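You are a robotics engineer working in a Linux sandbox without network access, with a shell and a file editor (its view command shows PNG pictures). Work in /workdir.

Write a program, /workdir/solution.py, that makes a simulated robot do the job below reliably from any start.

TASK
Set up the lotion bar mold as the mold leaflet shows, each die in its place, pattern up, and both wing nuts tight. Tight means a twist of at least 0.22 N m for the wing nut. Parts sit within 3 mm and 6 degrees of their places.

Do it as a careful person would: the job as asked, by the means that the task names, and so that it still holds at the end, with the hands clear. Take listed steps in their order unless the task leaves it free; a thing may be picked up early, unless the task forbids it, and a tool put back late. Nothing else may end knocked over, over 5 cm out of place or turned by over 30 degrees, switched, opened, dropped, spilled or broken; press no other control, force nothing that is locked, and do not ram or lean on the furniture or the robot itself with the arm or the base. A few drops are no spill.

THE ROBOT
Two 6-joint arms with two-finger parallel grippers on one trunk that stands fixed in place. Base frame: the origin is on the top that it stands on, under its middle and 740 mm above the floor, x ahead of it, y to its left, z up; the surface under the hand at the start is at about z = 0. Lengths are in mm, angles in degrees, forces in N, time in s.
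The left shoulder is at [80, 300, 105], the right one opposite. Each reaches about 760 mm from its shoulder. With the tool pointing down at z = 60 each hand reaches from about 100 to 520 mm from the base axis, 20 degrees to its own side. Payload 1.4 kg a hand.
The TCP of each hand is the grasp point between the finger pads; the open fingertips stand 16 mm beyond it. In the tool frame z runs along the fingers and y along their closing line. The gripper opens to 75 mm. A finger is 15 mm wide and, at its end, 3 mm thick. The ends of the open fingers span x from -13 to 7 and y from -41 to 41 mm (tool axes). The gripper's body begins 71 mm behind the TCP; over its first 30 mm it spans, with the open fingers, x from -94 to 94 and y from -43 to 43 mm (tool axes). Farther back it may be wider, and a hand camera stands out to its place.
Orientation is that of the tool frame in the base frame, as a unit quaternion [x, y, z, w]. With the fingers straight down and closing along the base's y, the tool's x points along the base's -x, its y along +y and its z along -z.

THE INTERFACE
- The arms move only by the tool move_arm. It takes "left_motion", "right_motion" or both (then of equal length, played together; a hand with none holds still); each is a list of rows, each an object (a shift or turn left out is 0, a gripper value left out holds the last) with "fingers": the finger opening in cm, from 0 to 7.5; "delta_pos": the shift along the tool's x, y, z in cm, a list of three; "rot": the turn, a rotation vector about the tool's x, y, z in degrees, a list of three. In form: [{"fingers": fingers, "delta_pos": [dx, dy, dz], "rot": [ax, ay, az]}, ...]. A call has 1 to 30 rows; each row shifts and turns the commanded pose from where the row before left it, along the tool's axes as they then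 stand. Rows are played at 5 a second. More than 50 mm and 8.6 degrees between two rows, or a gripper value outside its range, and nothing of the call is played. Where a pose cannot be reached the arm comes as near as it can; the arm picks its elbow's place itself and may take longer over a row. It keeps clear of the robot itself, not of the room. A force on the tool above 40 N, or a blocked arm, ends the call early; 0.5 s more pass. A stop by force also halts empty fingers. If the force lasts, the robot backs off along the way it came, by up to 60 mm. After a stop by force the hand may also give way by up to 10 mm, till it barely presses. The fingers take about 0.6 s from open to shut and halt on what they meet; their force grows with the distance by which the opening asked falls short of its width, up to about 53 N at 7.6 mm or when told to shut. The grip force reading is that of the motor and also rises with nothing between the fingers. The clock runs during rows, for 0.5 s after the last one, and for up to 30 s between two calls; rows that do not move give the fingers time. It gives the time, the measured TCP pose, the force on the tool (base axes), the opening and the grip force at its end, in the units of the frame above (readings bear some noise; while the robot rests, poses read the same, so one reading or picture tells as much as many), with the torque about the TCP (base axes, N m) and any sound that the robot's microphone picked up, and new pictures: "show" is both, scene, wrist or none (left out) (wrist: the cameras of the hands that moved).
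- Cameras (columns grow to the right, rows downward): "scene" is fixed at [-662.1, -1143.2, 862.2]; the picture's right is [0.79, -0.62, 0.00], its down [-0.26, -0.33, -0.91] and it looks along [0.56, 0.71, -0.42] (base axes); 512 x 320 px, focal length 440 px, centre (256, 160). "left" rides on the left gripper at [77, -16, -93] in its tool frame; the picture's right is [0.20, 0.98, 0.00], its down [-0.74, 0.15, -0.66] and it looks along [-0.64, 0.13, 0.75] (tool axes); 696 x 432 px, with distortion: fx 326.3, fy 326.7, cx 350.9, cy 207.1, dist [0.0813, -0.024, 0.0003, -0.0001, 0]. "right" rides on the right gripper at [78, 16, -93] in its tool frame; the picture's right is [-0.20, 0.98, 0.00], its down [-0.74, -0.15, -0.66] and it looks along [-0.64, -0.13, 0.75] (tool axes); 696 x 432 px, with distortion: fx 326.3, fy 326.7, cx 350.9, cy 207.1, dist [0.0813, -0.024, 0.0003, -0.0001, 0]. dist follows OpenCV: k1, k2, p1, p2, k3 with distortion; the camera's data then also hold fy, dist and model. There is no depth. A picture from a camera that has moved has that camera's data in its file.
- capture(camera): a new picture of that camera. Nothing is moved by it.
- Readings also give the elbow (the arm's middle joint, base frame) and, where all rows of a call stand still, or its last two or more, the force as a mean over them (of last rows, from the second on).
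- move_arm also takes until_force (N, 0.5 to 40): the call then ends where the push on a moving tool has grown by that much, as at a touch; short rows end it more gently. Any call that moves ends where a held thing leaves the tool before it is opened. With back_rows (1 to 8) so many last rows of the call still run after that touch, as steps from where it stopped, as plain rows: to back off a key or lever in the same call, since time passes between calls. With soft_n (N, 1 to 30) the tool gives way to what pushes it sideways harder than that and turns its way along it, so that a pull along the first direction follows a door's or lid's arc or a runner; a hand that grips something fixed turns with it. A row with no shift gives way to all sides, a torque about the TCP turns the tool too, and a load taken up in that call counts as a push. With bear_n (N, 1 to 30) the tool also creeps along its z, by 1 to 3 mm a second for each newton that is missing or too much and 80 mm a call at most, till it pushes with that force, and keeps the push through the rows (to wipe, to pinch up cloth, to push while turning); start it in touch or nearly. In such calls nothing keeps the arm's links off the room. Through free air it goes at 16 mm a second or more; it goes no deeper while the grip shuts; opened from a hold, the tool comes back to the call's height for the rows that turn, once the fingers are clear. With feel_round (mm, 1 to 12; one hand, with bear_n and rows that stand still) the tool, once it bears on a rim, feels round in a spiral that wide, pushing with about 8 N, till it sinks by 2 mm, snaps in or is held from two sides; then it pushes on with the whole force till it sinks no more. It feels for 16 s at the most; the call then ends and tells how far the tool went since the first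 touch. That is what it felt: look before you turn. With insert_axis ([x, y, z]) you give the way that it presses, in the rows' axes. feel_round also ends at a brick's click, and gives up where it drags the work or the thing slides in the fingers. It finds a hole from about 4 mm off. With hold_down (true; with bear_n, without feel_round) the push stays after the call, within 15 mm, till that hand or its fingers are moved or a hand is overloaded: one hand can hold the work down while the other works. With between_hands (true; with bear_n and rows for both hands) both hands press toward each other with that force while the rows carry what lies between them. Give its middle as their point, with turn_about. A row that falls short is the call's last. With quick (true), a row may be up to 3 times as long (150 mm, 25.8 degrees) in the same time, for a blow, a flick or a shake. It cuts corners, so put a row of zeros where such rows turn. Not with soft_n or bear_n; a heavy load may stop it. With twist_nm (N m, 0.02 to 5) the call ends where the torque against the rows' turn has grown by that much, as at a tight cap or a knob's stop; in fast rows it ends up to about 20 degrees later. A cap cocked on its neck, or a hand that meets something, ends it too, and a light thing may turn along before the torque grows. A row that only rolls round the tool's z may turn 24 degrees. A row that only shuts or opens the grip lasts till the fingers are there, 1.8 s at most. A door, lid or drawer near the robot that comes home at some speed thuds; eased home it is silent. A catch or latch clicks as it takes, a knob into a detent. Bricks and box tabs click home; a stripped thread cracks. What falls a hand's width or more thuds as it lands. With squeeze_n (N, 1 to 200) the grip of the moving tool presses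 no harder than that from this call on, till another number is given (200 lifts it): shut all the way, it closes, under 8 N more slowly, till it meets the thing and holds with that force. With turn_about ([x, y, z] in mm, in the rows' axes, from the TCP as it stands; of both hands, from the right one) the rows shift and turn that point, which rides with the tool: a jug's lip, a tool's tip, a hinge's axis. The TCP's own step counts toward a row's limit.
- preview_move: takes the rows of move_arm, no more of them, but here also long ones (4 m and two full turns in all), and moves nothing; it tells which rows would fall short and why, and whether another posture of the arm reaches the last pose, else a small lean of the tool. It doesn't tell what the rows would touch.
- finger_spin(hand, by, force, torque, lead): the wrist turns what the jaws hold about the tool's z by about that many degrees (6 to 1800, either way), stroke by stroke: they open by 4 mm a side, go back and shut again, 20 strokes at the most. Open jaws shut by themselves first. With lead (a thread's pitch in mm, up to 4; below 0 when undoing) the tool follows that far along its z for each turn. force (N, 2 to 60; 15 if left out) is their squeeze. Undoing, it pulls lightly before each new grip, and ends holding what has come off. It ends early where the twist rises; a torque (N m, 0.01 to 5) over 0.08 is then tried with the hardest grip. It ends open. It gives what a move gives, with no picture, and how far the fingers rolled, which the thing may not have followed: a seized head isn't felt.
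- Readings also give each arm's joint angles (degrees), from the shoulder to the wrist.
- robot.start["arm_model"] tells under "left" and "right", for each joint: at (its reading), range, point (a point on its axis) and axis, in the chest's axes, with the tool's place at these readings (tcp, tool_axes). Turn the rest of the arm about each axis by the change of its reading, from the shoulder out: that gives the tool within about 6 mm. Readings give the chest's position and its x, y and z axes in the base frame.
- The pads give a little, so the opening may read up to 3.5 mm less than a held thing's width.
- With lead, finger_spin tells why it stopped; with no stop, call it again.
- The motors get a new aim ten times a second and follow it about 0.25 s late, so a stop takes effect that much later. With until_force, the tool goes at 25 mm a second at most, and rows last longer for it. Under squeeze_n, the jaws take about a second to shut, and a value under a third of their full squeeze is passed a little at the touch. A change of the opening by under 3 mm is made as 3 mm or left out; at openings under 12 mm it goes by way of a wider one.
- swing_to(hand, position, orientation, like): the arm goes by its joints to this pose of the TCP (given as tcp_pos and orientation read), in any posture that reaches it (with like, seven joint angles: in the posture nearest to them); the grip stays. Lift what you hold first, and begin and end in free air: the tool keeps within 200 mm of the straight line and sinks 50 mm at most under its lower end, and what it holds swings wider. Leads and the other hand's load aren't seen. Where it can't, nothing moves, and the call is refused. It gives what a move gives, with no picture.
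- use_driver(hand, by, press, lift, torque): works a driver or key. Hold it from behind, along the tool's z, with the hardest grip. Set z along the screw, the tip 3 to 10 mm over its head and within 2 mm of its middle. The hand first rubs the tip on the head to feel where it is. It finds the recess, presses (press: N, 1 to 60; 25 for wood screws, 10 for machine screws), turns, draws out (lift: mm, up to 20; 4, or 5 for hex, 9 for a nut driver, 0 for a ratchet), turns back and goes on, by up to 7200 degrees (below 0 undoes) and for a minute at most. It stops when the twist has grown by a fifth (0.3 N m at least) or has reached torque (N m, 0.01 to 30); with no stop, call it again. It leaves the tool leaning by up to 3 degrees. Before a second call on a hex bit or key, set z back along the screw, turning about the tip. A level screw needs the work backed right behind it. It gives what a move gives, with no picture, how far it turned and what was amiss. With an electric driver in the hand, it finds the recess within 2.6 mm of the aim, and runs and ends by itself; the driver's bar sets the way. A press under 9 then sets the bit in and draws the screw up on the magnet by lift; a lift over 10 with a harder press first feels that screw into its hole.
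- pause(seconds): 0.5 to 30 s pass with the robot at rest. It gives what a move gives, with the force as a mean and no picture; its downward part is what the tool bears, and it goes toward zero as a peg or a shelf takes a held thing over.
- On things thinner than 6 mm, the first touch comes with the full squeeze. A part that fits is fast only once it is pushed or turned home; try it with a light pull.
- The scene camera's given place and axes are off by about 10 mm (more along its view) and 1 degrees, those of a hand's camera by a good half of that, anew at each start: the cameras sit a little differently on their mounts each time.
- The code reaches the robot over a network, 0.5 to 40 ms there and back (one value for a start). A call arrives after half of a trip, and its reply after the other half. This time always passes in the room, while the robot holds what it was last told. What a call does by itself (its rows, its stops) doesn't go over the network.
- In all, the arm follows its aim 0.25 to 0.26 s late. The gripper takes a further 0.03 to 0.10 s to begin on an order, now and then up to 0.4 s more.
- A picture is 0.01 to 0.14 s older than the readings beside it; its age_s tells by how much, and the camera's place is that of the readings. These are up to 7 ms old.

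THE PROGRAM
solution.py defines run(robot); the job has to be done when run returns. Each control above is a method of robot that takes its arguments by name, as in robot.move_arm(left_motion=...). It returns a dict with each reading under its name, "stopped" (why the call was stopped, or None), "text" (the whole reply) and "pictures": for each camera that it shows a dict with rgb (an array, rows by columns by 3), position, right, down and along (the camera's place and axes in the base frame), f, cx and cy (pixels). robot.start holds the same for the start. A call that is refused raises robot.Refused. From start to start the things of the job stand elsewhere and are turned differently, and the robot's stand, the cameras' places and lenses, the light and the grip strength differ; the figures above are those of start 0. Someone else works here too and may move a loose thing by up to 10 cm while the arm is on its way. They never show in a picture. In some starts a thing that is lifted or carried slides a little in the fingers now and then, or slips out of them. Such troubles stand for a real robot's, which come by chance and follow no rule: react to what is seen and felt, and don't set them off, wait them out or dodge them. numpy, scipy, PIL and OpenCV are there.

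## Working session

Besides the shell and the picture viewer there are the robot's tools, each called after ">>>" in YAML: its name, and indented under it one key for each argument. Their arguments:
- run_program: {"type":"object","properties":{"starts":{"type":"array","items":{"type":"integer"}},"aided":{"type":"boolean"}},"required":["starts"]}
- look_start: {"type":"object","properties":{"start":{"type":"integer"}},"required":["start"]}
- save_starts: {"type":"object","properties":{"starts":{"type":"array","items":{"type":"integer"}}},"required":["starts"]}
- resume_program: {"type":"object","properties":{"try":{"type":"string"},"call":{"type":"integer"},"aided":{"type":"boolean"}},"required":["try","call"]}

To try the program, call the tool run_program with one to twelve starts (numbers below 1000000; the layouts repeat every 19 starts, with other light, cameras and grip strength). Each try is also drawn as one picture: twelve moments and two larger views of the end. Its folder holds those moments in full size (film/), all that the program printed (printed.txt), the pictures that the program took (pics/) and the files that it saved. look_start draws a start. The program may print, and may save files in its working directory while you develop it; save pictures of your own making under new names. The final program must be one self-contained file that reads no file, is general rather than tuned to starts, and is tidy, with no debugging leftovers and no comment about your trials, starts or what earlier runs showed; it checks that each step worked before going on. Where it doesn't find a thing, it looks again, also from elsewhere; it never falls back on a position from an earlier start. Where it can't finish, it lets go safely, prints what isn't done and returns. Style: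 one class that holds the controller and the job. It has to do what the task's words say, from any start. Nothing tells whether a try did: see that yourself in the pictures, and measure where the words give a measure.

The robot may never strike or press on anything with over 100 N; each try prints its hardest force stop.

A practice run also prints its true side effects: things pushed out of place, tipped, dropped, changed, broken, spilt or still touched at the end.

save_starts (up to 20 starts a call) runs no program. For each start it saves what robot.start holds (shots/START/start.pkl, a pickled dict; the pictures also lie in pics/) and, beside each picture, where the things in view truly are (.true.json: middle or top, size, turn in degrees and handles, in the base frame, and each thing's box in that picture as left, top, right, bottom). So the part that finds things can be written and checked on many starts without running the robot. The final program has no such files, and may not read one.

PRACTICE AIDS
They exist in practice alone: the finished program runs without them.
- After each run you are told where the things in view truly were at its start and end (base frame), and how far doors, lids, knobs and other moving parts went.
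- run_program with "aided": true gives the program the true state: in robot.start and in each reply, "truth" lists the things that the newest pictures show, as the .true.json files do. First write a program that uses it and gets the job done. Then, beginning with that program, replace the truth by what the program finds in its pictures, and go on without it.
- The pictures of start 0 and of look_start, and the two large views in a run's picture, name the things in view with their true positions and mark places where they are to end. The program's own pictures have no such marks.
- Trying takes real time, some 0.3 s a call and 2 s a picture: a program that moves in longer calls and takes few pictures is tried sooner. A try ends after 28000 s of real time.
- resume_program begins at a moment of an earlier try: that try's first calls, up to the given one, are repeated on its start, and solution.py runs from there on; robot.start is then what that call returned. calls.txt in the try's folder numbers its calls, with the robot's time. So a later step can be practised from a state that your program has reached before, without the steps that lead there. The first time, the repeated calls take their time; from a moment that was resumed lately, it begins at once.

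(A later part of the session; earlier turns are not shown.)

```bash
cd /workdir && cat src/d_ctl.py
```

```text
# ---------------------------------------------------------------- the job

OPEN = 75.0
LOOSE = [30, 30, 20, 4, 4, 8]  # how far a part may be from its guess before the arm is calibrated
LYING = [20, 20, 3, 0.7, 0.7, 8]  # and after, when it rests on something level
# Where the hands look about from: azimuth, radius, height and pitch.
LOOKOUTS = {LEFT: [(-30, 240, 170, 7), (-65, 190, 170, 7), (-30, 150, 170, 9), (35, 150, 170, 9), (35, 250, 170, 7)],
            RIGHT: [(5, 240, 170, 7), (10, 150, 170, 9), (50, 160, 170, 9), (40, 270, 170, 7)]}
PARKING = {LEFT: (10, 230, 150, 4), RIGHT: (0, 230, 150, 4)}
# From where things are studied to calibrate an arm: change of azimuth and radius, then height, pitch and roll.
OVER_DIES = [(0, -20, 120, 0, 0), (15, 20, 80, 0, 70), (-15, 20, 80, 0, -70), (0, 10, 70, 0, 0), (0, -60, 120, 20, 0)]
OVER_FRAME = [(0, -60, 130, 6, 0), (0, -20, 90, 0, 30), (0, -10, 90, 0, -30)]
OVER_PLATE = [(0, 0, 135, 0, 0), (0, -20, 125, 0, 80), (0, -20, 125, 0, -80), (0, -70, 170, 18, 0),
              (-15, 20, 120, 0, 30), (15, -40, 120, 0, -30)]
TABLE, GRAIN = ((0, -300), (600, 560)), 4
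POLE = 215.0  # from a stud to the point about which the plate turns when that stud is dragged
# For each kind of part: the TCP's height on it, the tool's turn, its shift toward the camera,
# the width between the fingers and how far they open to take it.
Grip = namedtuple('Grip', 'height turn shift width opening')
GRIPS = {'die': Grip(19, 0, 0, 34, 56), 'wall': Grip(46, 0, 48, 11, 36), 'divider': Grip(43, 0, 4.5, 6, 28),
         'frame': Grip(17, 90, 0, 62.5, OPEN), 'nut': Grip(18, 0, 0, 17, 40)}
PADS = pose(z=9)  # where the fingers touch a part, in the tool frame
# How a part that has fallen can be handled: the lines across which it can be gripped, as (axis, height, width),
# and the ways it can lie, as (what points up, turns still needed, degrees by which it may be let go too early).
X, Y, Z = np.eye(3)
HANDLES = {'die': [(X, 7, 48), (Y, 7, 34), (Z, 7, 14)], 'divider': [(X, 20, 42.8), (Z, 20, 40), (Y, 20, 6)],
           'nut': [(X, 17, 41), (Y, 7, 17)], 'wall': [(Y, 37, 11), (Z, 23, 46)]}
RESTS = {'die': [(Z, 0, 33), (Y, 1, 12), (-Y, 1, 12), (X, 1, 9), (-X, 1, 9), (-Z, 2, 0)],
         'divider': [(Z, 0, 4), (-Z, 0, 4), (Y, 1, 40), (-Y, 1, 40), (X, 1, 0), (-X, 1, 0)],
         'nut': [(Z, 0, 30), (Y, 1, 0), (-Y, 1, 0), (0.79 * Y - 0.61 * Z, 2, 0), (-0.79 * Y - 0.61 * Z, 2, 0),
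                 (-Z, 3, 0)],
         'wall': [(Z, 0, 0), (Y, 1, 0), (-Y, 1, 0)]}
OFF_CENTRE = {'die': 0.4, 'divider': 0.7, 'nut': 0, 'wall': 0}  # to turn it, it is gripped so far toward its coming top
PITCHES = 0, 14, -14, 28, -28, 35, 42
TAPS = [(0, 0)] * 2 + [(r * np.cos(2.4 * k), r * np.sin(2.4 * k)) for k, r in enumerate(np.linspace(0.6, 2, 16))]
TAP_DEPTH = 5.0
ROCKING = (2.5, 0), (-2.5, 0), (0, 1.5), (0, -1.5), (0, 0)  # frees the frame where it catches on the studs
FRAME_TOP, THREAD_TOP, THREAD_PITCH = 48.0, 55.5, 1.25  # above its thread a stud is plain
HUB_GRIP, CLEAR_OF_WINGS, WING_PLAY = pose(z=19.5) @ DOWN, 52.0, 20
# Twists as the wrist reads them, friction included. Beyond the full one the plate would turn on the table.
FIRM_TWIST, FULL_TWIST = 0.5, 0.8
WORKSPACE = (30, -420), (490, 680)
HANDOVER = (190, 10, 0)  # about here both hands reach the table with ease
GIVING = pose(250, 10, 170) @ tilt(x=-45) @ DOWN  # the left tool when it holds a wall out to the right hand
POST_RADIUS = 50.0  # the robot's own post stands at the origin


class MoldJob:
    """Drives the arms and builds the mold. RuntimeError stands for a step that cannot be done."""

    def __init__(self, robot):
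        self.robot = robot
        self.reply = robot.start
        hands = LEFT, RIGHT
        self.aim = {hand: read_tool(self.reply, hand) for hand in hands}  # as the motors count it
        self.nominal = {hand: inv(self.aim[hand]) @ read_camera(self.reply['pictures'][hand]) for hand in hands}
        self.errors = {hand: np.zeros(len(ERROR_SPREAD)) for hand in hands}
        self.sightings = {hand: [] for hand in hands}
        self.surveys = {hand: [] for hand in hands}
        self.held = {hand: None for hand in hands}  # (model, its pose in the tool frame)
        self.mount, self.cast = {}, {}
        self.lookouts = {hand: list(LOOKOUTS[hand]) for hand in hands}
        self.plate = self.room = None
        self.lost = None  # near here a part may lie astray
        self.placed = []  # (model, its pose in the plate's frame)

    # ------------------------------------------------------------ moving

    def tool(self, hand):
        return true_pose(hand, read_tool(self.reply, hand), self.errors[hand])

    def aimed(self, hand):
        return true_pose(hand, self.aim[hand], self.errors[hand])

    def gap(self, hand):
        return self.reply[hand + '_finger_gap']

    def joints_for(self, hand, T):
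        return inverse_kinematics(hand, motor_pose(hand, T, self.errors[hand]))

    def margin(self, hand, T):
        return joint_margin(self.joints_for(hand, T))

    def reaches(self, hand, T, margin=2):
        return self.margin(hand, T) > margin

    def off_foot(self, hand, T):
        """Whether the hand's camera keeps clear of the foot of its own arm."""
        return bearing(hand, T @ self.mount[hand])[1] > 120

    def leaned(self, hand, T):
        """The pose, with the fingers tipped outward as far as it takes to reach it."""
        pivot = pose(*T[:3, 3], bearing(hand, T)[0])
        for pitch in range(0, 45, 2):
            tipped = pivot @ tilt(y=-pitch) @ inv(pivot) @ T
            if joint_margin(self.joints_for(hand, tipped) * [1, 1, 1, 1, 1, 0]) > 2:
                return tipped
        raise RuntimeError(f'the {hand} hand cannot reach {T[:3, 3].round()}')

    def play(self, hand, motor_poses, fingers=None, **options):
        """Runs through the poses, one a row. Tells whether all of them were played."""
        for first in range(0, len(motor_poses), 30):
            path = [self.aim[hand]] + motor_poses[first:first + 30]
            steps = [log_pose(inv(a) @ b).round(5) for a, b in zip(path, path[1:])]
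            grip = {} if fingers is None else {'fingers': float(np.clip(fingers, 0, OPEN)) / 10}
            rows = [{'delta_pos': (step[:3] / 10).tolist(), 'rot': step[3:].tolist(), **grip} for step in steps]
            self.reply = self.robot.move_arm(**{hand + '_motion': rows}, **options)
            halted = self.reply['stopped'] or any(key.startswith(hand + ' hand') for key in self.reply)
            self.aim[hand] = read_tool(self.reply, hand) if halted else path[-1]
            if halted: say('HALT', self.robot.n, hand, self.reply['stopped'], [(k, v) for k, v in self.reply.items() if k.startswith(hand + ' hand')])
            model = self.held[hand] and self.held[hand][0]
            if model and (self.gap(hand) < 2 or 'left the tool' in str(self.reply['stopped'])):
                self.held[hand], self.lost = None, self.tool(hand)
                raise RuntimeError(f'the {model.name} has slipped out of the {hand} hand')
            if halted:
                return False
        return True

    def straight(self, hand, *targets, step=20.0, **options):
        """Goes in straight lines through the targets, by `step` mm a row."""
        path = [self.aim[hand]]
        for target in targets:
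            start, end = path[-1], motor_pose(hand, target, self.errors[hand])
            change = log_pose(inv(start) @ end)
            count = int(max(norm(change[:3]) / step, norm(change[3:]) / min(step, 7))) + 1
            path += [start @ exp_pose(change * k / count) for k in range(1, count + 1)]
        return self.play(hand, path[1:], **options)

    def swing(self, hand, target, **options):
        """Goes to the target by the joints, which keeps the wrist's roll within its range."""
        start, end = inverse_kinematics(hand, self.aim[hand]), self.joints_for(hand, target)
        change = abs(end - start)
        count = int(max((change[0] + change[5] + change[4] + abs((end - start)[1:4].sum())) / 7.5,
                        (change[0] + change[1] + change[2]) / 5)) + 1
        return self.play(hand, [forward_kinematics(hand, start + (end - start) * k / count)
                                for k in range(1, count + 1)], **options)

    def travel(self, hand, target, fingers=None):
        """Goes up, across and down to the target, above the studs and whatever else stands about."""
        hanging = 17.0
        if self.held[hand]:
            model, grip = self.held[hand]
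            hanging = max(hanging, apply(grip, model.corners)[:, 2].max())
        height = hanging + PLATE_TOP + STUD_HEIGHT + 15

        def above(T):
            return self.leaned(hand, pose(z=max(0, height - T[2, 3])) @ T)

        for _ in range(3):
            here = self.aimed(hand)
            if here[2, 3] < height - 3 and not self.straight(hand, above(here), step=25):
                azimuth, radius = bearing(hand, here)
                if radius < 260:  # the camera may be under the shoulder
                    self.straight(hand, pose(*apply(pose(yaw=azimuth), [15, 0, 10])) @ self.aimed(hand))
            elif not self.swing(hand, above(target), fingers=fingers):
                height = max(height, self.aimed(hand)[2, 3]) + 30
            elif target[2, 3] >= height or self.straight(hand, target, step=25):
                return
            else:
                break
        raise RuntimeError(f'the {hand} hand is blocked on its way')

    def settle(self, hand, target, within=0.4):
        """Aims off by what the joints lag, till the readings agree with a nearby target."""
        for _ in range(4):
            miss = log_pose(inv(self.tool(hand)) @ target)
            if norm(miss[:3]) < within and norm(miss[3:]) < within:
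                break
            self.straight(hand, self.aimed(hand) @ exp_pose(miss), step=10)

    def relax(self, hand):
        """Aims at where the tool is, so that it presses on nothing."""
        self.straight(hand, self.tool(hand), step=10)

    def lag(self, hand):
        """How far the tool is above its aim: it sags in free air, and is held up by what it presses on."""
        return self.tool(hand)[2, 3] - self.aimed(hand)[2, 3]

    def ease_off(self, hand, free):
        """Stops pressing down; `free` is the lag in free air."""
        self.straight(hand, pose(z=max(self.lag(hand) - free - 0.5, 0)) @ self.aimed(hand))

    def lower(self, hand, target, beyond):
        """Comes down till the tool is borne by something or is so far beyond the target. Gives its height over that."""
        hover = pose(z=14) @ target
        if self.straight(hand, hover, step=10) and self.tool(hand)[2, 3] < hover[2, 3] + 4:
            self.settle(hand, hover, 0.7)
            free, start = self.lag(hand), self.aimed(hand)
            for depth in np.linspace(4, 14 + beyond, 6):
                if not self.straight(hand, pose(z=-depth) @ start, step=3) or self.lag(hand) > free + 2.5:
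                    break
            state(self, hand, target, f'lowered {self.lag(hand) - free:.1f}')
            self.ease_off(hand, free)
        return self.tool(hand)[2, 3] - target[2, 3]

    def visit(self, hand, *station, fingers=None):
        """Travels to a pose that is told from the foot of the arm."""
        self.travel(hand, self.leaned(hand, polar_pose(hand, *station)), fingers)

    def park(self, hand):
        target = self.leaned(hand, polar_pose(hand, *PARKING[hand]))
        if apart(self.aimed(hand), target) > 5:
            self.travel(hand, target)

    def set_fingers(self, hand, opening, **options):
        self.play(hand, [self.aim[hand]] * 2, opening, **options)

    # ------------------------------------------------------------ looking

    def shoot(self, hand):
        """A picture from a hand's camera, with the opening of the fingers in it."""
        return self.robot.capture(camera=hand)['pictures'][hand], self.gap(hand)

    def view_of(self, hand, picture, gap):
        """The picture with its camera's pose and its true colours, by the calibration as it stands."""
        view = develop(picture)
        mask_gripper(view, self.mount[hand], gap)
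        view.read = read_camera(picture) @ inv(self.nominal[hand])
        view.camera = self.camera(hand, view.read, self.errors[hand])
        view.colours = (log_colours(view) - self.cast.get(hand, 0)).astype(np.float32)
        return view

    def look(self, hand):
        return self.view_of(hand, *self.shoot(hand))

    def surveyed(self, *hands):
        """The views that these hands have had of the table, one at a time."""
        return (self.view_of(hand, *shot) for hand in hands for shot in self.surveys[hand])

    def camera(self, hand, read, errors):
        return true_pose(hand, read, errors) @ exp_pose(errors[13:]) @ self.mount[hand]

    def find_mount(self, hand):
        """Finds how the camera sits on its gripper."""
        for lookout in LOOKOUTS[hand]:
            self.visit(hand, *lookout, fingers=OPEN)
            picture, gap = self.shoot(hand)
            self.mount[hand], quality = fit_mount(develop(picture), self.nominal[hand], gap)
            if quality > 0.7:
                return
        raise RuntimeError(f'the {hand} camera does not show the fingers')

    def survey(self, hand, turn=0):
        """Looks over this hand's side of the table, from lookouts that are turned by `turn`."""
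        self.surveys[hand] = []
        for azimuth, *rest in LOOKOUTS[hand]:
            self.visit(hand, azimuth + turn, *rest, fingers=OPEN)
            self.surveys[hand].append(self.shoot(hand))
        if hand not in self.cast:
            self.cast[hand] = table_colour(self.surveyed(hand))

    @staticmethod
    def candidates(view, model, z, region=WORKSPACE, spread=LYING):
        """Good fits of a model that rests at about height z in the view."""
        fits = [settle_fit(view, model, guess, spread)
                for score, guess in detect(view, model, z, *region, most=7) if score > 0.25]
        return [found for found in fits if found.quality > 0.68 and found.seen > 0.45]

    def calibrate(self, hand):
        """Finds the arm's errors from all sightings of things that lay still at a known height."""
        sightings, count = self.sightings[hand], len(ERROR_SPREAD)
        keys = list(dict.fromkeys(sighting.key for sighting in sightings))
        first = [next(sighting.pose for sighting in sightings if sighting.key == key) for key in keys]
        floor = np.diag([0.4, 0.4, 0.4, 0.12, 0.12, 0.12]) ** 2
        weights = [np.linalg.cholesky(inv(inv(sighting.information + 1e-4 * np.eye(6)) + floor)).T
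                   for sighting in sightings]

        def misses(x):
            shifts = x[count:].reshape(-1, 3)
            places = {key: T @ pose(dx, dy, 0, turn) for key, T, (dx, dy, turn) in zip(keys, first, shifts)}
            seen = [self.camera(hand, sighting.read, x[:count]) @ sighting.seen for sighting in sightings]
            off = np.array([weight @ log_pose(inv(T) @ places[sighting.key])
                            for weight, T, sighting in zip(weights, seen, sightings)])
            return np.r_[(off / (1 + (off ** 2).sum(1, keepdims=True) / 25) ** 0.25).ravel(), x[:count] / ERROR_SPREAD]

        start = np.r_[self.errors[hand], np.zeros(3 * len(keys))]
        self.errors[hand] = least_squares(misses, start, max_nfev=20).x[:count]

    def study(self, hand, models, z, stations):
        """Looks at things that lie together from several sides, and calibrates the arm on them."""
        for attempt in range(3):
            if attempt:
                self.survey(hand, 15 * (-1) ** attempt)
            found = [(fitted.quality * fitted.seen, fitted.pose) for view in self.surveyed(hand)
                     for model in models for fitted in self.candidates(view, model, z, spread=LOOSE)]
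            if not found:
                continue
            places = np.array([T[:2, 3] for _, T in found])
            azimuth, radius = bearing(hand, pose(*np.median(places, axis=0)))
            batch, good = len(self.sightings[hand]), 0
            for turn, shift, *rest in stations:
                self.visit(hand, azimuth + turn, max(radius + shift, 150), *rest)
                self.surveys[hand].append(self.shoot(hand))
                view, before = self.view_of(hand, *self.surveys[hand][-1]), len(self.sightings[hand])
                for model in models:
                    for fitted in self.candidates(view, model, z, spread=LOOSE)[:1]:
                        self.note(hand, (batch, model.name), view, model, fitted, z)
                if len(self.sightings[hand]) > before:
                    good += 1
                    self.calibrate(hand)
            if good >= len(stations) - 2 and good >= 2:
                return
        raise RuntimeError(f'the {hand} hand does not find the {models[0].name}')

    def note(self, hand, name, view, model, fitted, z):
        """Keeps a sighting; a thing that has been moved since counts as another thing."""
        key, T, information = (name, len(self.sightings[hand])), fitted.pose, fitted.information
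        for earlier in self.sightings[hand]:
            turn = wrap(yaw_of(T) - yaw_of(earlier.pose))
            if earlier.key[0] == name and apart(T, earlier.pose) < 25 and abs(wrap(turn, model.period)) < 8:
                key = earlier.key
                if abs(turn) > 90:
                    flip = np.diag([-1, -1, 1, -1, -1, 1])
                    T, information = T @ pose(yaw=180), flip @ information @ flip
                break
        self.sightings[hand].append(SimpleNamespace(key=key, read=view.read, seen=inv(view.camera) @ T,
                                                    information=information, pose=level(T, z)))

    def get_bearings(self):
        """Calibrates both arms, finds the plate and maps the table."""
        for hand in RIGHT, LEFT:
            self.find_mount(hand)
            self.survey(hand)
        self.study(RIGHT, list(DIES.values()), TRAY_TOP, OVER_DIES)
        self.park(RIGHT)
        with suppress(RuntimeError):  # the plate alone will do
            self.study(LEFT, [FRAME], RAIL_TOP, OVER_FRAME)
        self.study(LEFT, [PLATE], PLATE_TOP, OVER_PLATE)
        last = self.sightings[LEFT][-1]
        self.plate = level(self.camera(LEFT, last.read, self.errors[LEFT]) @ last.seen, PLATE_TOP)
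        self.match_arms()
        self.map_table()

    def match_arms(self):
        """Shifts the right arm's foot so that the arms agree on where things between them are."""
        self.park(LEFT)
        middle = self.plate[:2, 3]
        for turn, pitch in (0, 14), (-8, 24), (8, 8):
            self.visit(RIGHT, bearing(RIGHT, self.plate)[0] + turn, 350, 170, pitch)
            view = self.look(RIGHT)
            fits = [settle_fit(view, PLATE, guess, LOOSE)
                    for _, guess in detect(view, PLATE, PLATE_TOP, middle - 60, middle + 60)]
            if fits and fits[0].quality > 0.5 and fits[0].seen > 0.4:
                shift = apply(self.plate @ inv(turned_like(level(fits[0].pose), self.plate)), HANDOVER) - HANDOVER
                say('MATCH', turn, fits[0].quality, fits[0].seen, shift)
                self.errors[RIGHT][8:10] += shift[:2]
                break
        self.park(RIGHT)

    def read_leaflet(self):
        """The dies' colours in their order along the plate."""
        for pitch, azimuth in product((35, 25, 45), (-5, 12, -22)):
            self.travel(LEFT, polar_pose(LEFT, azimuth, 320, 175, pitch), OPEN)
            colours = read_die_order(self.look(LEFT))
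            if colours:
                return colours
        raise RuntimeError('the leaflet cannot be read')

    def map_table(self):
        """Maps how far each spot is from all that is not bare table, leaving out the plate."""
        bare = seen = 0.01
        for view in self.surveyed(LEFT, RIGHT):
            bare += from_above(view, membership(view, 'table') * view.clear, *TABLE, 0, GRAIN)
            seen += from_above(view, view.clear, *TABLE, 0, GRAIN)
        free = cv2.medianBlur(((bare > 0.35 * seen) & (seen > 0.5)).astype(np.uint8), 5)
        paint(free, (apply(self.plate, PLATE.corners * [1.15, 1.5, 1])[:, :2] - TABLE[0]) / GRAIN)
        self.room = cv2.distanceTransform(np.pad(free, 1), cv2.DIST_L2, 5)[1:-1, 1:-1] * GRAIN

    def room_at(self, points):
        return sample(self.room, (np.reshape(points, (-1, 3))[:, :2] - TABLE[0]) / GRAIN)
```

```bash
cd /workdir && sed -n 262,400p src/e_job.py
```

```text
            room = min(self.room_at(points).min(), self.off_plate(self.plate, points), 60)
            reach = max(bearing(side, T)[1] for side in (LEFT, hand))
            if room > 32 and reach < 400 and bearing(LEFT, T)[1] > 210 and np.hypot(x, y) > 155:
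                strain = max(reach - 360, 0) / 4 + max(210 - np.hypot(x, y), 0) / 2.5 + reach / 100 + abs(turn) / 20
                options.append((strain - room, T))
        options.sort(key=lambda option: option[0])
        spots = (T for margin, (_, T) in product((14, 4), options) if self.reaches(hand, T @ grip, margin)
                 and self.has_room(hand, T @ grip) and self.is_clear(T @ grip, OPEN, 12))
        return next(filter(handy, islice(spots, 400)), None)

    def has_room(self, hand, T):
        """Whether the gripper's body at this pose keeps off its own arm's foot, and is low only over bare table."""
        points = gripper_points(OPEN)
        body = apply(T, points[points[:, 2] < -40])
        low = body[body[:, 2] < 35]
        return self.off_foot(hand, T) and (not len(low) or low[:, 2].min() > 2 and self.room_at(low).min() > 0)

    def set_down(self, hand, rest=np.eye(4), handy=lambda T: True, grip=None):
        """Sets a hand's part down on bare table, and tells where."""
        model, grip = self.held[hand][0], inv(self.held[hand][1]) if grip is None else grip
        for _ in range(5):
            T = self.free_spot(hand, model, grip, rest, handy)
            if T is None:
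                break
            self.travel(hand, self.leaned(hand, pose(z=55) @ T @ grip))
            view = self.look(hand)
            self.refit_held(hand, view)
            view = without(view, self.in_hand(hand, view) + self.built())
            half = abs(model.corners[:, :2]).max(0) + 8
            footprint = list(product(*np.linspace(-half, half, 9).T, [0]))
            pixels = project(view, apply(inv(view.camera) @ level(T, 0), footprint))
            say('   footprint', (sample(view.clear, pixels) > 0.99).sum(), sample((1 - membership(view, 'table')) * view.clear, pixels).sum())
            bare = sample((1 - membership(view, 'table')) * view.clear, pixels).sum() < 8
            if bare and self.lower(hand, T @ grip, 9) < 10:
                self.release(hand, min(self.gap(hand) + 22, OPEN))
                return T
            cv2.circle(self.room, ((T[:2, 3] - TABLE[0]) / GRAIN).astype(int).tolist(), 12, 0, -1)
        raise RuntimeError(f'there is no room to set the {model.name} down')

    def fetch(self, model, seat):
        """Gets a part into the left hand."""
        def handy(T):
            return self.plan_grip(LEFT, model, T, seat) is not None

        for _ in range(8):
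            T = None if self.lost is None else self.recover(model)
            if T is None and (T := self.search(model)) is None:
                continue
            if not handy(T) or bearing(LEFT, T)[1] > 400 and model not in (WALL, FRAME):
                hands = [hand for hand in (RIGHT, LEFT) if self.plan_grip(hand, model, T) is not None]
                if not hands:
                    self.lost = self.turn_over((LEFT, RIGHT), model, T)
                    continue
                if not self.pick(hands[0], model, T):
                    self.lost = T
                    continue
                T = self.set_down(hands[0], handy=handy)
            if self.pick(LEFT, model, T, seat):
                return
            self.lost = T
        raise RuntimeError(f'the {model.name} cannot be picked up')

    # ------------------------------------------------------------ parts that have fallen

    def sift(self, view, model):
        """The view without the parts of a model's colour that stand as they should, and the loose ones among those."""
        loose = [(other, T) for other in (WALL, FRAME, DIVIDER, NUT, *DIES.values()) if other.colour == model.colour
                 for T in self.spot(view, other)]
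        alike = [thing for thing in self.built() + loose if thing[0].colour == model.colour]
        if model is WALL:  # steel can look like ivory
            alike += [(PLATE_BODY, self.plate), (STUDS, self.plate)]
        return without(view, alike, 2), loose

    def view_from_above(self, hand, place, height, roll=0):
        azimuth, radius = bearing(hand, place)
        self.visit(hand, azimuth, max(radius - height / 5, 160), height, 0, roll, fingers=OPEN)
        return self.look(hand)

    @staticmethod
    def rest_of(model, T):
        """The way of lying that is nearest to this pose."""
        return max(RESTS[model.kind], key=lambda rest: rest[0] @ T[2, :3])

    def examine(self, hand, model, place):
        """Looks at a fallen part from three sides. Gives its pose, or None, and the parts that stand by."""
        height = 170 if model is WALL else 120
        views, others = zip(*(self.sift(self.view_from_above(hand, place, height, roll), model)
                              for roll in (-75, 0, 75)))
        T = locate(views, model, place, [rest[0] for rest in RESTS[model.kind]])
        if T is not None:
            T = pattern_up(views, T) if model.kind == 'die' else top_up(T) if model is WALL else T
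        return T, sum(others, [])

    def tumbles(self, hand, model, T, others=()):
        """Ways to grip a part at T and to lay it down again, the best first.

        Each is (turns still needed, grip, width, how it will lie). To turn it, the tool comes in tipped one way
        about the line of the grip, and leaves it tipped the other way.
        """
        now, floor, options = self.rest_of(model, T), apply(T, model.corners)[:, 2].min(), []
        thick = 0 if model is NUT else ((model.corners - model.middle) @ now[0]).max()
        choices = product(HANDLES[model.kind], (1, -1), RESTS[model.kind], PITCHES)
        for (axis, height, width), sign, rest, pitch in choices:
            across, (up, turns, early), turning = T[:3, :3] @ axis * sign, rest, rest is not now
            if abs(across[2]) > 0.6 or abs(axis @ up) > 0.1 or turning and turns >= now[1]:
                continue
            side = np.cross(Z, across) / norm(across[:2])
            grip = np.eye(4)
            grip[:3, :3] = np.c_[side, across, np.cross(side, across)] @ tilt(y=-pitch)[:3, :3]
            tall = turning * ((model.corners - model.middle) @ up).max()
            spot = apply(T, height * Z + OFF_CENTRE[model.kind] * tall * up)
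            grip[:3, 3] = spot - 11 * grip[:3, 2]
            lean = np.degrees(np.arctan2(*(T[:3, :3] @ up @ grip[:3, [0, 2]] * [1, -1])))
            early = np.clip(lean, -early, early) * turning
            lie = np.eye(4)
            lie[:3, :3] = (DOWN @ tilt(y=lean - early))[:3, :3] @ grip[:3, :3].T @ T[:3, :3]
            lie[:3, 3] = -lie[:3, :3] @ model.middle * [1, 1, 0] - (model.corners @ lie[2, :3]).min() * Z
            tip = apply(grip, FINGER_SOLIDS[0])[:, 2].min()
            deepest = max(floor + 0.5, spot[2] - 7)
            for depth in np.arange(deepest, max(spot[2] + thick * (not turning) - 4, deepest + 1), 3):
                target = pose(z=depth - tip) @ grip
                if (self.reaches(hand, target, 4) and self.has_room(hand, target)
                        and apply(lie @ inv(T) @ target, gripper_points(OPEN))[:, 2].min() > 0
                        and self.is_clear(target, self.opening_for(model, width) - 2, 1.5, others)):
                    cost = max(abs(pitch), abs(lean - early)) + 60 * abs(across[2]) + 2 * (depth - deepest + tall)
                    options.append((turns, cost, inv(T) @ target, width, lie))
                    break
        return [(turns, *rest) for turns, _, *rest in sorted(options, key=lambda option: option[:2])]

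    @staticmethod
    def opening_for(model, width):
        """How far the fingers open around a fallen part. The larger it is, the less surely its pose is known."""
        return min(width + 10 + model.radius / 7, OPEN)

    def grab(self, hand, model, T, grip, width):
        """Takes a part that lies anyhow, with the fingertips down on what it lies on. Tells whether it is held."""
        target, opening = T @ grip, self.opening_for(model, width)
        self.travel(hand, self.leaned(hand, pose(z=45) @ target), opening)
        self.lower(hand, target, 2)
```

```bash
cd /workdir && cat src/c_fit.py
```

```text
# ---------------------------------------------------------------- the parts

def prism(polygon, low, high, axes=(0, 1, 2), taper=1.0):
    """A convex polygon (counter-clockwise) drawn out from low to high, where it is smaller by `taper`."""
    polygon = np.array(polygon, float)
    bottom, top = (np.c_[polygon * k, np.full(len(polygon), z)] for z, k in ((low, 1), (high, taper)))
    sides = np.cross(np.roll(bottom, -1, 0) - bottom, top - bottom)
    normals = np.vstack([sides, [0, 0, -1], [0, 0, 1]])
    offsets = np.r_[(sides * bottom).sum(1), -low, high]
    edges = np.concatenate([np.stack(ends, 1) for ends in
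                            ((bottom, np.roll(bottom, 1, 0)), (top, np.roll(top, 1, 0)), (bottom, top))])
    return SimpleNamespace(corners=np.vstack([bottom, top])[:, axes], normals=normals[:, axes],
                           offsets=offsets, edges=edges[..., axes])


def box(length, width, low, high, x=0.0, y=0.0):
    return prism(np.array([[-1, -1], [1, -1], [1, 1], [-1, 1]]) * [length / 2, width / 2] + [x, y], low, high)


def cylinder(radius, low, high, x=0.0, taper=1.0):
    turn = np.arange(16) * np.pi / 8
    return prism(np.c_[np.cos(turn), np.sin(turn)] * radius * 1.013 + [x, 0], low, high, taper=taper)


def part(name, colour, solids, holes=(), period=180, spacing=2.0, face=None, lowest=-1.0):
    """A model of solids less holes, which looks the same again after a turn by `period`.

    It holds points along its edges; `rim` marks those round its top face. Below `lowest` its holder may hide it.
    """
    points, tangents = [], []
    for a, b in np.concatenate([solid.edges for solid in [*solids, *holes]]):
        count = max(1, round(norm(b - a) / spacing))
        points += [a + (k + 0.5) / count * (b - a) for k in range(count)]
        tangents += [(b - a) / norm(b - a)] * count
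    points, tangents = np.array(points), np.array(tangents)
    corners = np.vstack([solid.corners for solid in solids])
    height = corners[:, 2].max()

    def within(group, spots):
        return np.any([(spots @ solid.normals.T < solid.offsets).all(1) for solid in group], axis=0)

    def material(spots):
        return within(solids, spots) & ~within(holes, spots)

    aside, below = 0.15 * np.cross(tangents, [0, 0, 1]), points - [0, 0, 0.05]
    rim = (abs(points[:, 2] - (face or height)) < 0.01) & (material(below + aside) != material(below - aside))
    return SimpleNamespace(name=name, kind=name.split()[-1], colour=colour, solids=solids, holes=holes, period=period,
                           points=points, tangents=tangents, rim=rim, corners=corners, height=height, lowest=lowest,
                           middle=np.array([0, 0, height / 2]), radius=norm(corners[:, :2], axis=1).max())


# The plate's origin is the middle of its top face; its label lies toward -y. All other origins are underneath.
PLATE_TOP, TRAY_TOP, RAIL_TOP, STUD_X, STUD_HEIGHT = 17.0, 5.0, 15.0, 110.0, 68.0
DIE_HEIGHT, BOSS_HEIGHT, GROOVE_DEPTH, GROOVE_Y = 14.0, 5.0, 6.0, 23.5
BOSS_X, SLOT_X = (-56.4, 0.0, 56.4), (-84.6, -28.2, 28.2, 84.6)
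PLATE = part('plate', 'steel', [box(259.1, 99.4, -0.1, 0)], [box(170, 14, -0.1, 0, y=-40)], 360, 3, lowest=-0.05)
PLATE_OUTLINE = part('plate', 'steel or label', PLATE.solids, spacing=3, lowest=-0.05)
PLATE_BODY = part('plate', 'steel', [box(259.1, 99.4, -PLATE_TOP, 0)])
STUDS = part('studs', 'steel', [cylinder(4, 0, STUD_HEIGHT, x) for x in (-STUD_X, STUD_X)])
DIES = {colour: part(colour + ' die', colour, [box(48, 34, 0, DIE_HEIGHT)]) for colour in ('yellow', 'pink', 'green')}
WALL = part('wall', 'ivory', [box(186.3, 11, 0, 46)], [box(7.2, 4, 0, 46, x, 3.5) for x in SLOT_X], 360, lowest=4)
DIVIDER = part('divider', 'blue', [box(42.8, 5.9, 0, 40)], spacing=1.2, lowest=8)
FRAME = part('frame', 'black', [box(250, 58, 0, 8)],
             [box(50.3, 36, 0, 8, x) for x in BOSS_X] + [cylinder(4.8, 0, 8, x) for x in (-STUD_X, STUD_X)],
             spacing=3, lowest=7.9)
FRAME_OUTLINE = part('frame', 'black', FRAME.solids, spacing=3, lowest=FRAME.lowest)
WING = np.array([[7, 2.5], [17, 7], [20.5, 18.5], [18, 20.6], [12, 20.3], [7.2, 12.4]])
WINGS = [prism(wing, -1.85, 1.85, (0, 2, 1)) for wing in (WING, WING[::-1] * [-1, 1])]
NUT = part('wing nut', 'yellow', [cylinder(9.55, 0, 12.1, taper=0.82), *WINGS], [cylinder(4.35, 0, 12.1)], face=12.1)


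def altered(thing, **changes):
    return SimpleNamespace(**{**vars(thing), **changes})


def whole(model):
    """The model with its lower edges too, for a part that is out of its holder."""
    return altered(model, lowest=-1)


def top_face(model):
    """The model with only the edges round its top face, which show even when it sits between other parts."""
    return altered(model, **{key: vars(model)[key][model.rim] for key in ('points', 'tangents', 'rim')})


def covers(model, eye, points, within=np.inf):
    """Which of the sight lines from the eye through the points meet the model, within so many times their length."""
    def span(solid):
        slope = (points - eye) @ solid.normals.T + 1e-12
        reach = (solid.offsets - solid.normals @ eye) / slope
        return np.where(slope < 0, reach, -np.inf).max(1), np.where(slope > 0, reach, np.inf).min(1)

    gaps = [span(hole) for hole in model.holes]
    hit = np.zeros(len(points), bool)
    for start, end in map(span, model.solids):
        through = np.any([(a < start + 1e-6) & (b > end - 1e-6) for a, b in gaps], axis=0)
        hit |= (end > start) & (start < within) & ~through
    return hit


def outline(model, eye, with_rim=False):
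    """Points of the model's silhouette, their directions along it and out of it, and which are only rim."""
    aside = np.cross(model.tangents, model.points - eye)
    aside /= norm(aside, axis=1, keepdims=True) + 1e-9
    behind, ahead = (covers(model, eye, model.points + step * aside).astype(int) for step in (-0.15, 0.15))
    outward = behind - ahead
    keep = ((outward != 0) | (model.rim & with_rim)) & (model.points[:, 2] > model.lowest)
    aside[outward < 0] *= -1
    return model.points[keep], np.array([model.tangents[keep], aside[keep]]), outward[keep] == 0


# ---------------------------------------------------------------- finding the parts

def ramp(values, zero, one):
    return np.clip((values - zero) / (one - zero), 0, 1)


def log_colours(view):
    """Logarithms of red over green, of blue over green and of green."""
    logs = np.log(cv2.GaussianBlur(view.light, (0, 0), 0.8) + 0.001)
    return np.dstack([logs[..., 0] - logs[..., 1], logs[..., 2] - logs[..., 1], logs[..., 1]])


def table_colour(views):
    """The commonest dull green, by which the camera's colour cast is taken out."""
    colours = np.vstack([view.colours[view.clear > 0][::3] for view in views])
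    counts, reds, blues = np.histogram2d(*colours[:, :2].T, 50, [[-0.85, -0.25], [-0.45, 0.15]])
    blurred = cv2.GaussianBlur(counts, (0, 0), 2)
    blurred *= (blues[None, 1:] - reds[1:, None] > 0) * (blues[None, 1:] + reds[1:, None] < -0.3)
    red, blue = np.unravel_index(blurred.argmax(), counts.shape)
    return np.median(colours[norm(colours[:, :2] - [reds[red], blues[blue]], axis=1) < 0.1], axis=0)


def membership(view, colour):
    """For each pixel, from 0 to 1, whether it has this colour."""
    if colour in view.members:
        return view.members[colour]
    red, blue, shade = np.moveaxis(view.colours, 2, 0)
    pale = ramp(red - blue, 0.9, 0.65) * ramp(shade, -1.9, -1.4)
    if colour == 'steel':
        member = pale * ramp(red - blue, 0, 0.09) * ramp(red, 0.25, 0.38)
    elif colour == 'steel or label':
        member = np.maximum(pale * ramp(red - blue, 0.05, 0.16) * ramp(red, 0.2, 0.34),
                            cv2.dilate(ramp(blue - red, 0.12, 0.3), np.ones((3, 3))))
    elif colour == 'ivory':
        member = pale * ramp(red - blue, 0.12, 0.27) * ramp(red, 0.2, 0.34)
    elif colour == 'table':
        member = ramp(np.hypot(red, blue), 0.24, 0.16)
    elif colour == 'black':
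        member = ramp(shade, -1.1, -1.9)
    elif colour == 'blue':
        member = ramp(blue - red, 0.35, 0.95)
    elif colour == 'green':
        member = ramp(blue, -0.2, -0.6) * ramp(red, 0.4, 0.2)
    elif colour == 'pink':
        member = ramp(red, 0.7, 1.05) * ramp(blue, -0.1, 0.1)
    else:
        member = ramp(red - blue, 0.8, 1.7) * ramp(blue, -0.1, -0.4) * ramp(red, 0.2, 0.4)
    return view.members.setdefault(colour, member.astype(np.float32))


def without(view, things, margin=4):
    """The view with some things, given as (model, pose), struck from its usable pixels."""
    covered = np.zeros(view.clear.shape, np.uint8)
    for model, T in things:
        for solid in model.solids:
            corners = apply(inv(view.camera) @ T, solid.corners)
            if corners[:, 2].max() > 1:
                paint(covered, project(view, corners))
    covered = cv2.dilate(covered, np.ones((2 * margin + 1, 2 * margin + 1)))
    return altered(view, clear=view.clear * (1 - covered))


def fit(view, model, guess, spread, reaches, start=None, colourless=0.0, axes=np.eye(4), around=()):
    """Moves a model from a guessed pose onto its edges in the view.

    The guess is trusted within `spread` along and about `axes`, a pose in the model's frame. Edges where its colour
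    does not end count by `colourless`. Things `around` it, as (model, pose), may hide it. `quality` is the share
    of edge points that match, and `across` is that share for the edges that run along the y of the axes.
    """
    member = membership(view, model.colour)
    scaled = adjoint(inv(axes)) / np.array(spread, float)[:, None]
    stiffness = scaled.T @ scaled
    T = guess if start is None else start
    for reach in reaches:
        seen = inv(view.camera) @ T
        points, directions, crease = outline(model, inv(seen)[:3, 3], reach <= 4)
        pixels, normals, J = image_motion(view, seen, points, directions)
        usable = (sample(view.clear, pixels) > 0.99) & (apply(seen, points)[:, 2] > 10) if len(points) else []
        for other, place in around if len(points) else ():
            usable &= ~covers(other, (inv(place) @ view.camera)[:3, 3], apply(inv(place) @ T, points), 1.01)
        if np.sum(usable) < 6:
            return SimpleNamespace(pose=guess, quality=0.0, across=0.0, hits=0, usable=0, seen=0.0,
                                   information=np.zeros((6, 6)))
        J, plain = J[usable], np.where(crease[usable], 0.7, colourless)
        offset, strength = find_edges(view, pixels[usable], normals[usable], reach, member, plain)
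        pull = stiffness @ log_pose(inv(guess) @ T)
        step, slack = np.zeros(6), 0.2 * norm(J[:, :3], axis=1)  # the pixels that 0.2 mm make
        for scale in (0.5, 0.25, 0.15):
            weight = strength / (1 + ((offset - J @ step) / (slack + scale * reach)) ** 2)
            information = J.T * weight @ J
            step = np.linalg.solve(information + stiffness, J.T @ (weight * offset) - pull)
        T = T @ exp_pose(step)
    miss = offset - J @ step
    matched = (strength > 0) & (abs(miss) < 0.7 + slack)
    across = matched[abs(directions[0][usable] @ axes[:3, 1]) > 0.9]
    return SimpleNamespace(pose=T, quality=matched.mean(), across=across.mean() if len(across) > 3 else 1.0,
                           dbg=(pixels[usable] + normals[usable] * offset[:, None] * (strength > 0)[:, None], strength, miss), dbg2=(points[usable], directions[0][usable], J),  # dev
                           hits=matched.sum(), usable=len(matched), seen=np.mean(usable), information=information)


def from_above(view, image, low, high, z, grain):
    """An image of the view laid out on the plane at height z; rows go with y and columns with x."""
    x, y = (np.arange(a, b, grain) for a, b in zip(low, high))
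    plane = np.dstack([*np.meshgrid(x, y), np.full((len(y), len(x)), z)])
    return sample(image, project(view, apply(inv(view.camera), plane)))


def stencil(model, T, eye, z, grain, half):
    """The model's silhouette as it falls on the plane at height z, about the model's own place."""
    image = np.zeros((2 * half + 1, 2 * half + 1), np.float32)
    for solids, value in ((model.solids, 1), (model.holes if model.height < 10 else (), 0)):
        for solid in solids:
            rays = apply(T, solid.corners if value else solid.corners * [1, 1, 0.5]) - eye
            spots = eye[:2] + rays[:, :2] * (z - eye[2]) / rays[:, 2:]
            paint(image, (spots - T[:2, 3]) / grain + half, value)
    return image


def detect(view, model, z, low, high, most=1):
    """Rough poses (score, pose) of a model that stands at height z between the corners low and high."""
    model = PLATE_OUTLINE if model is PLATE else model
    grain = 1.0 if model.radius < 40 else 2.5
    half = int((model.radius + 0.8 * model.height + 10) / grain)
    plane, eye = z + model.height / 2, view.camera[:3, 3]
    low, high = np.array(low) - half * grain, np.array(high) + half * grain
    evidence = from_above(view, (2 * membership(view, model.colour) - 1) * view.clear, low, high, plane, grain)
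    size = int(model.radius / grain) | 1
    found, untried = [], np.ones(evidence[half:-half, half:-half].shape, np.uint8)
    for _ in range(most):
        near, around = (cv2.blur(np.maximum(evidence, 0), (k * size, k * size))[half:-half, half:-half] for k in (1, 3))
        density = (near - around) * untried
        if density.max() < 0.04:
            break
        spot = np.array(np.unravel_index(density.argmax(), density.shape))
        cv2.circle(untried, spot[::-1].tolist(), size, 0, -1)
        step = np.clip(500 / model.radius, 4, 15)
        yaws, window = np.arange(0, 180, step), int(model.radius / grain)
        for _ in range(2):
            a = np.maximum(spot - window, 0)
            area = evidence[a[0]:spot[0] + window + 2 * half + 1, a[1]:spot[1] + window + 2 * half + 1]
            place, results = low + (spot[::-1] + half) * grain, []
            for yaw in yaws:
                inside = stencil(model, pose(*place, z, yaw), eye, plane, grain, half)
                ring = cv2.dilate(inside, np.ones((7, 7))) - inside
                pattern = inside / inside.sum() - ring / ring.sum()
                _, score, _, at = cv2.minMaxLoc(cv2.matchTemplate(area, pattern, cv2.TM_CCORR))
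                results.append((score / 2, yaw, a + at[::-1], inside))
            score, yaw, spot, inside = max(results, key=lambda result: result[0])
            yaws, window = yaw + np.linspace(-step, step, 7), 8
        found.append((score, pose(*(low + (spot[::-1] + half) * grain), z, yaw)))
        taken = evidence[spot[0]:spot[0] + 2 * half + 1, spot[1]:spot[1] + 2 * half + 1]
        taken[(cv2.dilate(inside, np.ones((7, 7))) > 0) & (taken > 0)] = 0
    return found


def settle_fit(view, model, guess, spread):
    """Fits a model from a rough guess; of a plate or wall it also tells which way round it is."""
    near = np.clip(14 * view.focal[0] / norm(guess[:3, 3] - view.camera[:3, 3]), 8, 24)
    rough = fit(view, PLATE_OUTLINE if model is PLATE else model, guess, spread, [near, near * 0.7, near * 0.4, 4])
    ways = [pose()] if model.period == 180 else [pose(), pose(yaw=180)]
    fits = [fit(view, model, guess @ way, spread, [4, 3, 2], start=rough.pose @ way) for way in ways]
    return max(fits, key=lambda result: slot_contrast(view, result.pose) if model is WALL else result.quality)


def slot_contrast(view, T):
    """How much darker a wall's top is at its slots than beside them."""
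    spots = np.array([[[x + dx, 3, WALL.height] for dx in (0, -6.5 * np.sign(x))] for x in SLOT_X])
    pixels = project(view, apply(inv(view.camera) @ T, spots))
    shade = sample(view.colours[..., 2], pixels)
    return ((shade[:, 1] - shade[:, 0]).clip(-0.5, 0.5) * (sample(view.clear, pixels).min(1) > 0.99)).sum()


def shows_pocket(view, T):
    """Whether the upper face of a die at T is its underside, which is plain but for a pocket."""
    x, y = np.meshgrid(np.arange(-20, 20.1, 0.5), np.arange(-13.5, 13.6, 0.5))
    pixels = project(view, apply(inv(view.camera) @ T @ pose(z=DIE_HEIGHT), np.dstack([x, y, 0 * x])))
    edges = np.hypot(*np.gradient(sample(view.colours[..., 2], pixels))) * (sample(view.clear, pixels) > 0.99)
    outside = np.maximum(abs(x) - 10.5, abs(y) - 6.5)
    rim = np.percentile(cv2.dilate(edges, np.ones((7, 7)))[outside == 0], 25)
    around = np.percentile(edges[outside > 3], 95)
    say('   pocket', [0, rim / (around + 0.005)])
    return rim > 2 * (around + 0.005)


def patches(view, colour, least, closing):
    """The middle pixels, the sight lines and the sizes of the patches that have this colour by at least so much."""
    mask = (membership(view, colour) * view.clear > least).astype(np.uint8)
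    mask = cv2.morphologyEx(mask, cv2.MORPH_CLOSE, np.ones((closing, closing)))
    stats, centres = (values[1:] for values in cv2.connectedComponentsWithStats(mask)[2:])
    rays = np.c_[(centres - view.centre) / view.focal, np.ones(len(centres))] @ view.camera[:3, :3].T
    return centres, rays, stats[:, 4]


def blobs_on_table(view, model):
    """The places of the patches that have the colour of a model and about its size."""
    _, rays, sizes = patches(view, model.colour, 0.7, 5)
    depths = (TRAY_TOP - view.camera[2, 3]) / np.minimum(rays[:, 2], -0.01)
    places, areas = view.camera[:2, 3] + depths[:, None] * rays[:, :2], sizes * depths ** 2 / view.focal.prod()
    near = ((places > WORKSPACE[0]) & (places < WORKSPACE[1])).all(1)
    return [pose(*place) for place in places[near & (areas > model.radius ** 2 / 6) & (areas < 200 * model.radius)]]


def breed(views, model, place, turns, tumbling):
    """Breeds random poses near a place till one fills the patches of the model's colour in all views."""
    random, count = np.random.default_rng(0), len(turns)
    points = 0.96 * (model.points[random.permutation(len(model.points))[:64]] - model.middle)
    images = [cv2.GaussianBlur(membership(view, model.colour) * view.clear + 0.55 * (1 - view.clear), (0, 0), 1)
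              for view in views]
    middles = place[:3, 3] + random.uniform([-30, -30, 0], [30, 30, 60], (count, 3))
    for spread in np.geomspace(12, 0.4, 16):
        bodies = middles[:, None] + points @ turns.as_matrix().transpose(0, 2, 1)
        score = ramp(bodies[..., 2].min(1), -10, -5)
        for view, image in zip(views, images):
            pixels = project(view, apply(inv(view.camera), bodies))
            spots = pixels - pixels.mean(1, keepdims=True)
            area = abs(np.linalg.det(spots.transpose(0, 2, 1) @ spots)) ** 0.5
            score = score * sample(image, pixels).mean(1) ** 3 * area
        parents = np.repeat(np.argsort(-score)[:count // 20], 20)
        noise = random.normal(size=(count, 6)) * random.random((count, 1))
        noise *= spread * np.array([1, 1, 1, 3 * tumbling, 3 * tumbling, 3])
        noise[0] = 0
        turns = Rotation.from_rotvec(noise[:, 3:], degrees=True) * turns[parents]
        middles = middles[parents] + noise[:, :3]
    return exp_pose([*middles[0], *turns[0].as_rotvec(degrees=True)]) @ pose(*-model.middle)


def locate(views, model, place, ups):
    """The pose of a fallen part near a place, or None. It lies with one of `ups` upward, or else leans anyhow."""
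    spins = Rotation.from_euler('z', np.linspace(0, 360, 2000)[:, None], degrees=True)
    families = [(spins * Rotation.align_vectors([[0, 0, 1]], [up])[0], 0) for up in ups]
    results = []
    for turns, tumbling in families + [(Rotation.random(4000, seed), 1) for seed in (0, 1)]:
        T, spread = breed(views, model, place, turns, tumbling), [1.5] * 3 + [4 if tumbling else 1] * 3
        for reaches in [6, 4], [4, 3], [3, 2]:
            fits = [fit(view, whole(model), T, spread, reaches, colourless=0.3) for view in views]
            total = sum(fitted.information for fitted in fits) + 0.05 * np.eye(6)
            pull = sum(fitted.information @ log_pose(inv(T) @ fitted.pose) for fitted in fits)
            T = T @ exp_pose(np.linalg.solve(total, pull))
        quality = sum(fitted.hits for fitted in fits) / max(60, sum(fitted.usable for fitted in fits))
        results.append((quality - 0.05 * tumbling, T))
    say('   locate', [round(result[0], 2) for result in results])
    quality, T = max(results, key=lambda result: result[0])
    return T if quality > 0.55 else None


def top_up(T):
    """The pose of a wall, which is the same upside down, told from its lower edge."""
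    return T if T[2, 2] > 0 else T @ pose(z=WALL.height) @ tilt(y=180)


def pattern_up(views, T):
    """The pose of a die whose box is at T, told from the one of its two faces that shows best."""
    def facing(view, way):
        eye = (inv(way) @ view.camera)[:3, 3] - [0, 0, DIE_HEIGHT]
        return eye[2] / norm(eye)

    over = pose(z=DIE_HEIGHT) @ tilt(x=180)
    view, T = max(product(views, (T, T @ over)), key=lambda pair: facing(*pair))
    good = [other for other in views if facing(other, T) > 0.8 * facing(view, T)]
    return T @ over if any(shows_pocket(other, T) for other in good) else T


def read_die_order(view):
    """The dies' colours from left to right in the leaflet's drawing from above, or None if that is not in view."""
    def blobs(colour):
        ahead, height = WORKSPACE[1][0] - view.camera[0, 3], view.camera[2, 3]
        return [SimpleNamespace(colour=colour, pixel=centre, size=area ** 0.5, leftward=ray[1] / ray[0])
                for centre, ray, area in zip(*patches(view, colour, 0.4, 3))
                if area > 15 and ray[0] > 0 and height + ray[2] / ray[0] * ahead > 30]  # beyond what lies on the table

    orders = set()
    for trio in product(*map(blobs, DIES)):
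        left, middle, right = sorted(trio, key=lambda blob: -blob.leftward)
        pitch = (right.pixel - left.pixel) / 2
        if (norm(left.pixel + pitch - middle.pixel) > 0.2 * norm(pitch)
                or not all(0.58 < blob.size / norm(pitch) < 1 for blob in trio)):
            continue
        # The black clamp frame is drawn along both sides of the row.
        across = np.outer(np.linspace(-0.55, 0.55, 23), pitch[::-1] * [-1, 1])
        shade = sample(view.colours[..., 2], np.array([blob.pixel + across for blob in trio]))
        paper = np.percentile(sample(view.colours[..., 2], middle.pixel + 4 * across), 90)
        say('   trio', left.colour, middle.colour, right.colour, norm(pitch), [blob.size / norm(pitch) for blob in trio], paper - shade[:, :8].min(1), paper - shade[:, -8:].min(1))
        if max(shade[:, :8].min(1).max(), shade[:, -8:].min(1).max()) < paper - 2.1:
            orders.add((left.colour, middle.colour, right.colour))
    return orders.pop() if len(orders) == 1 else None
```

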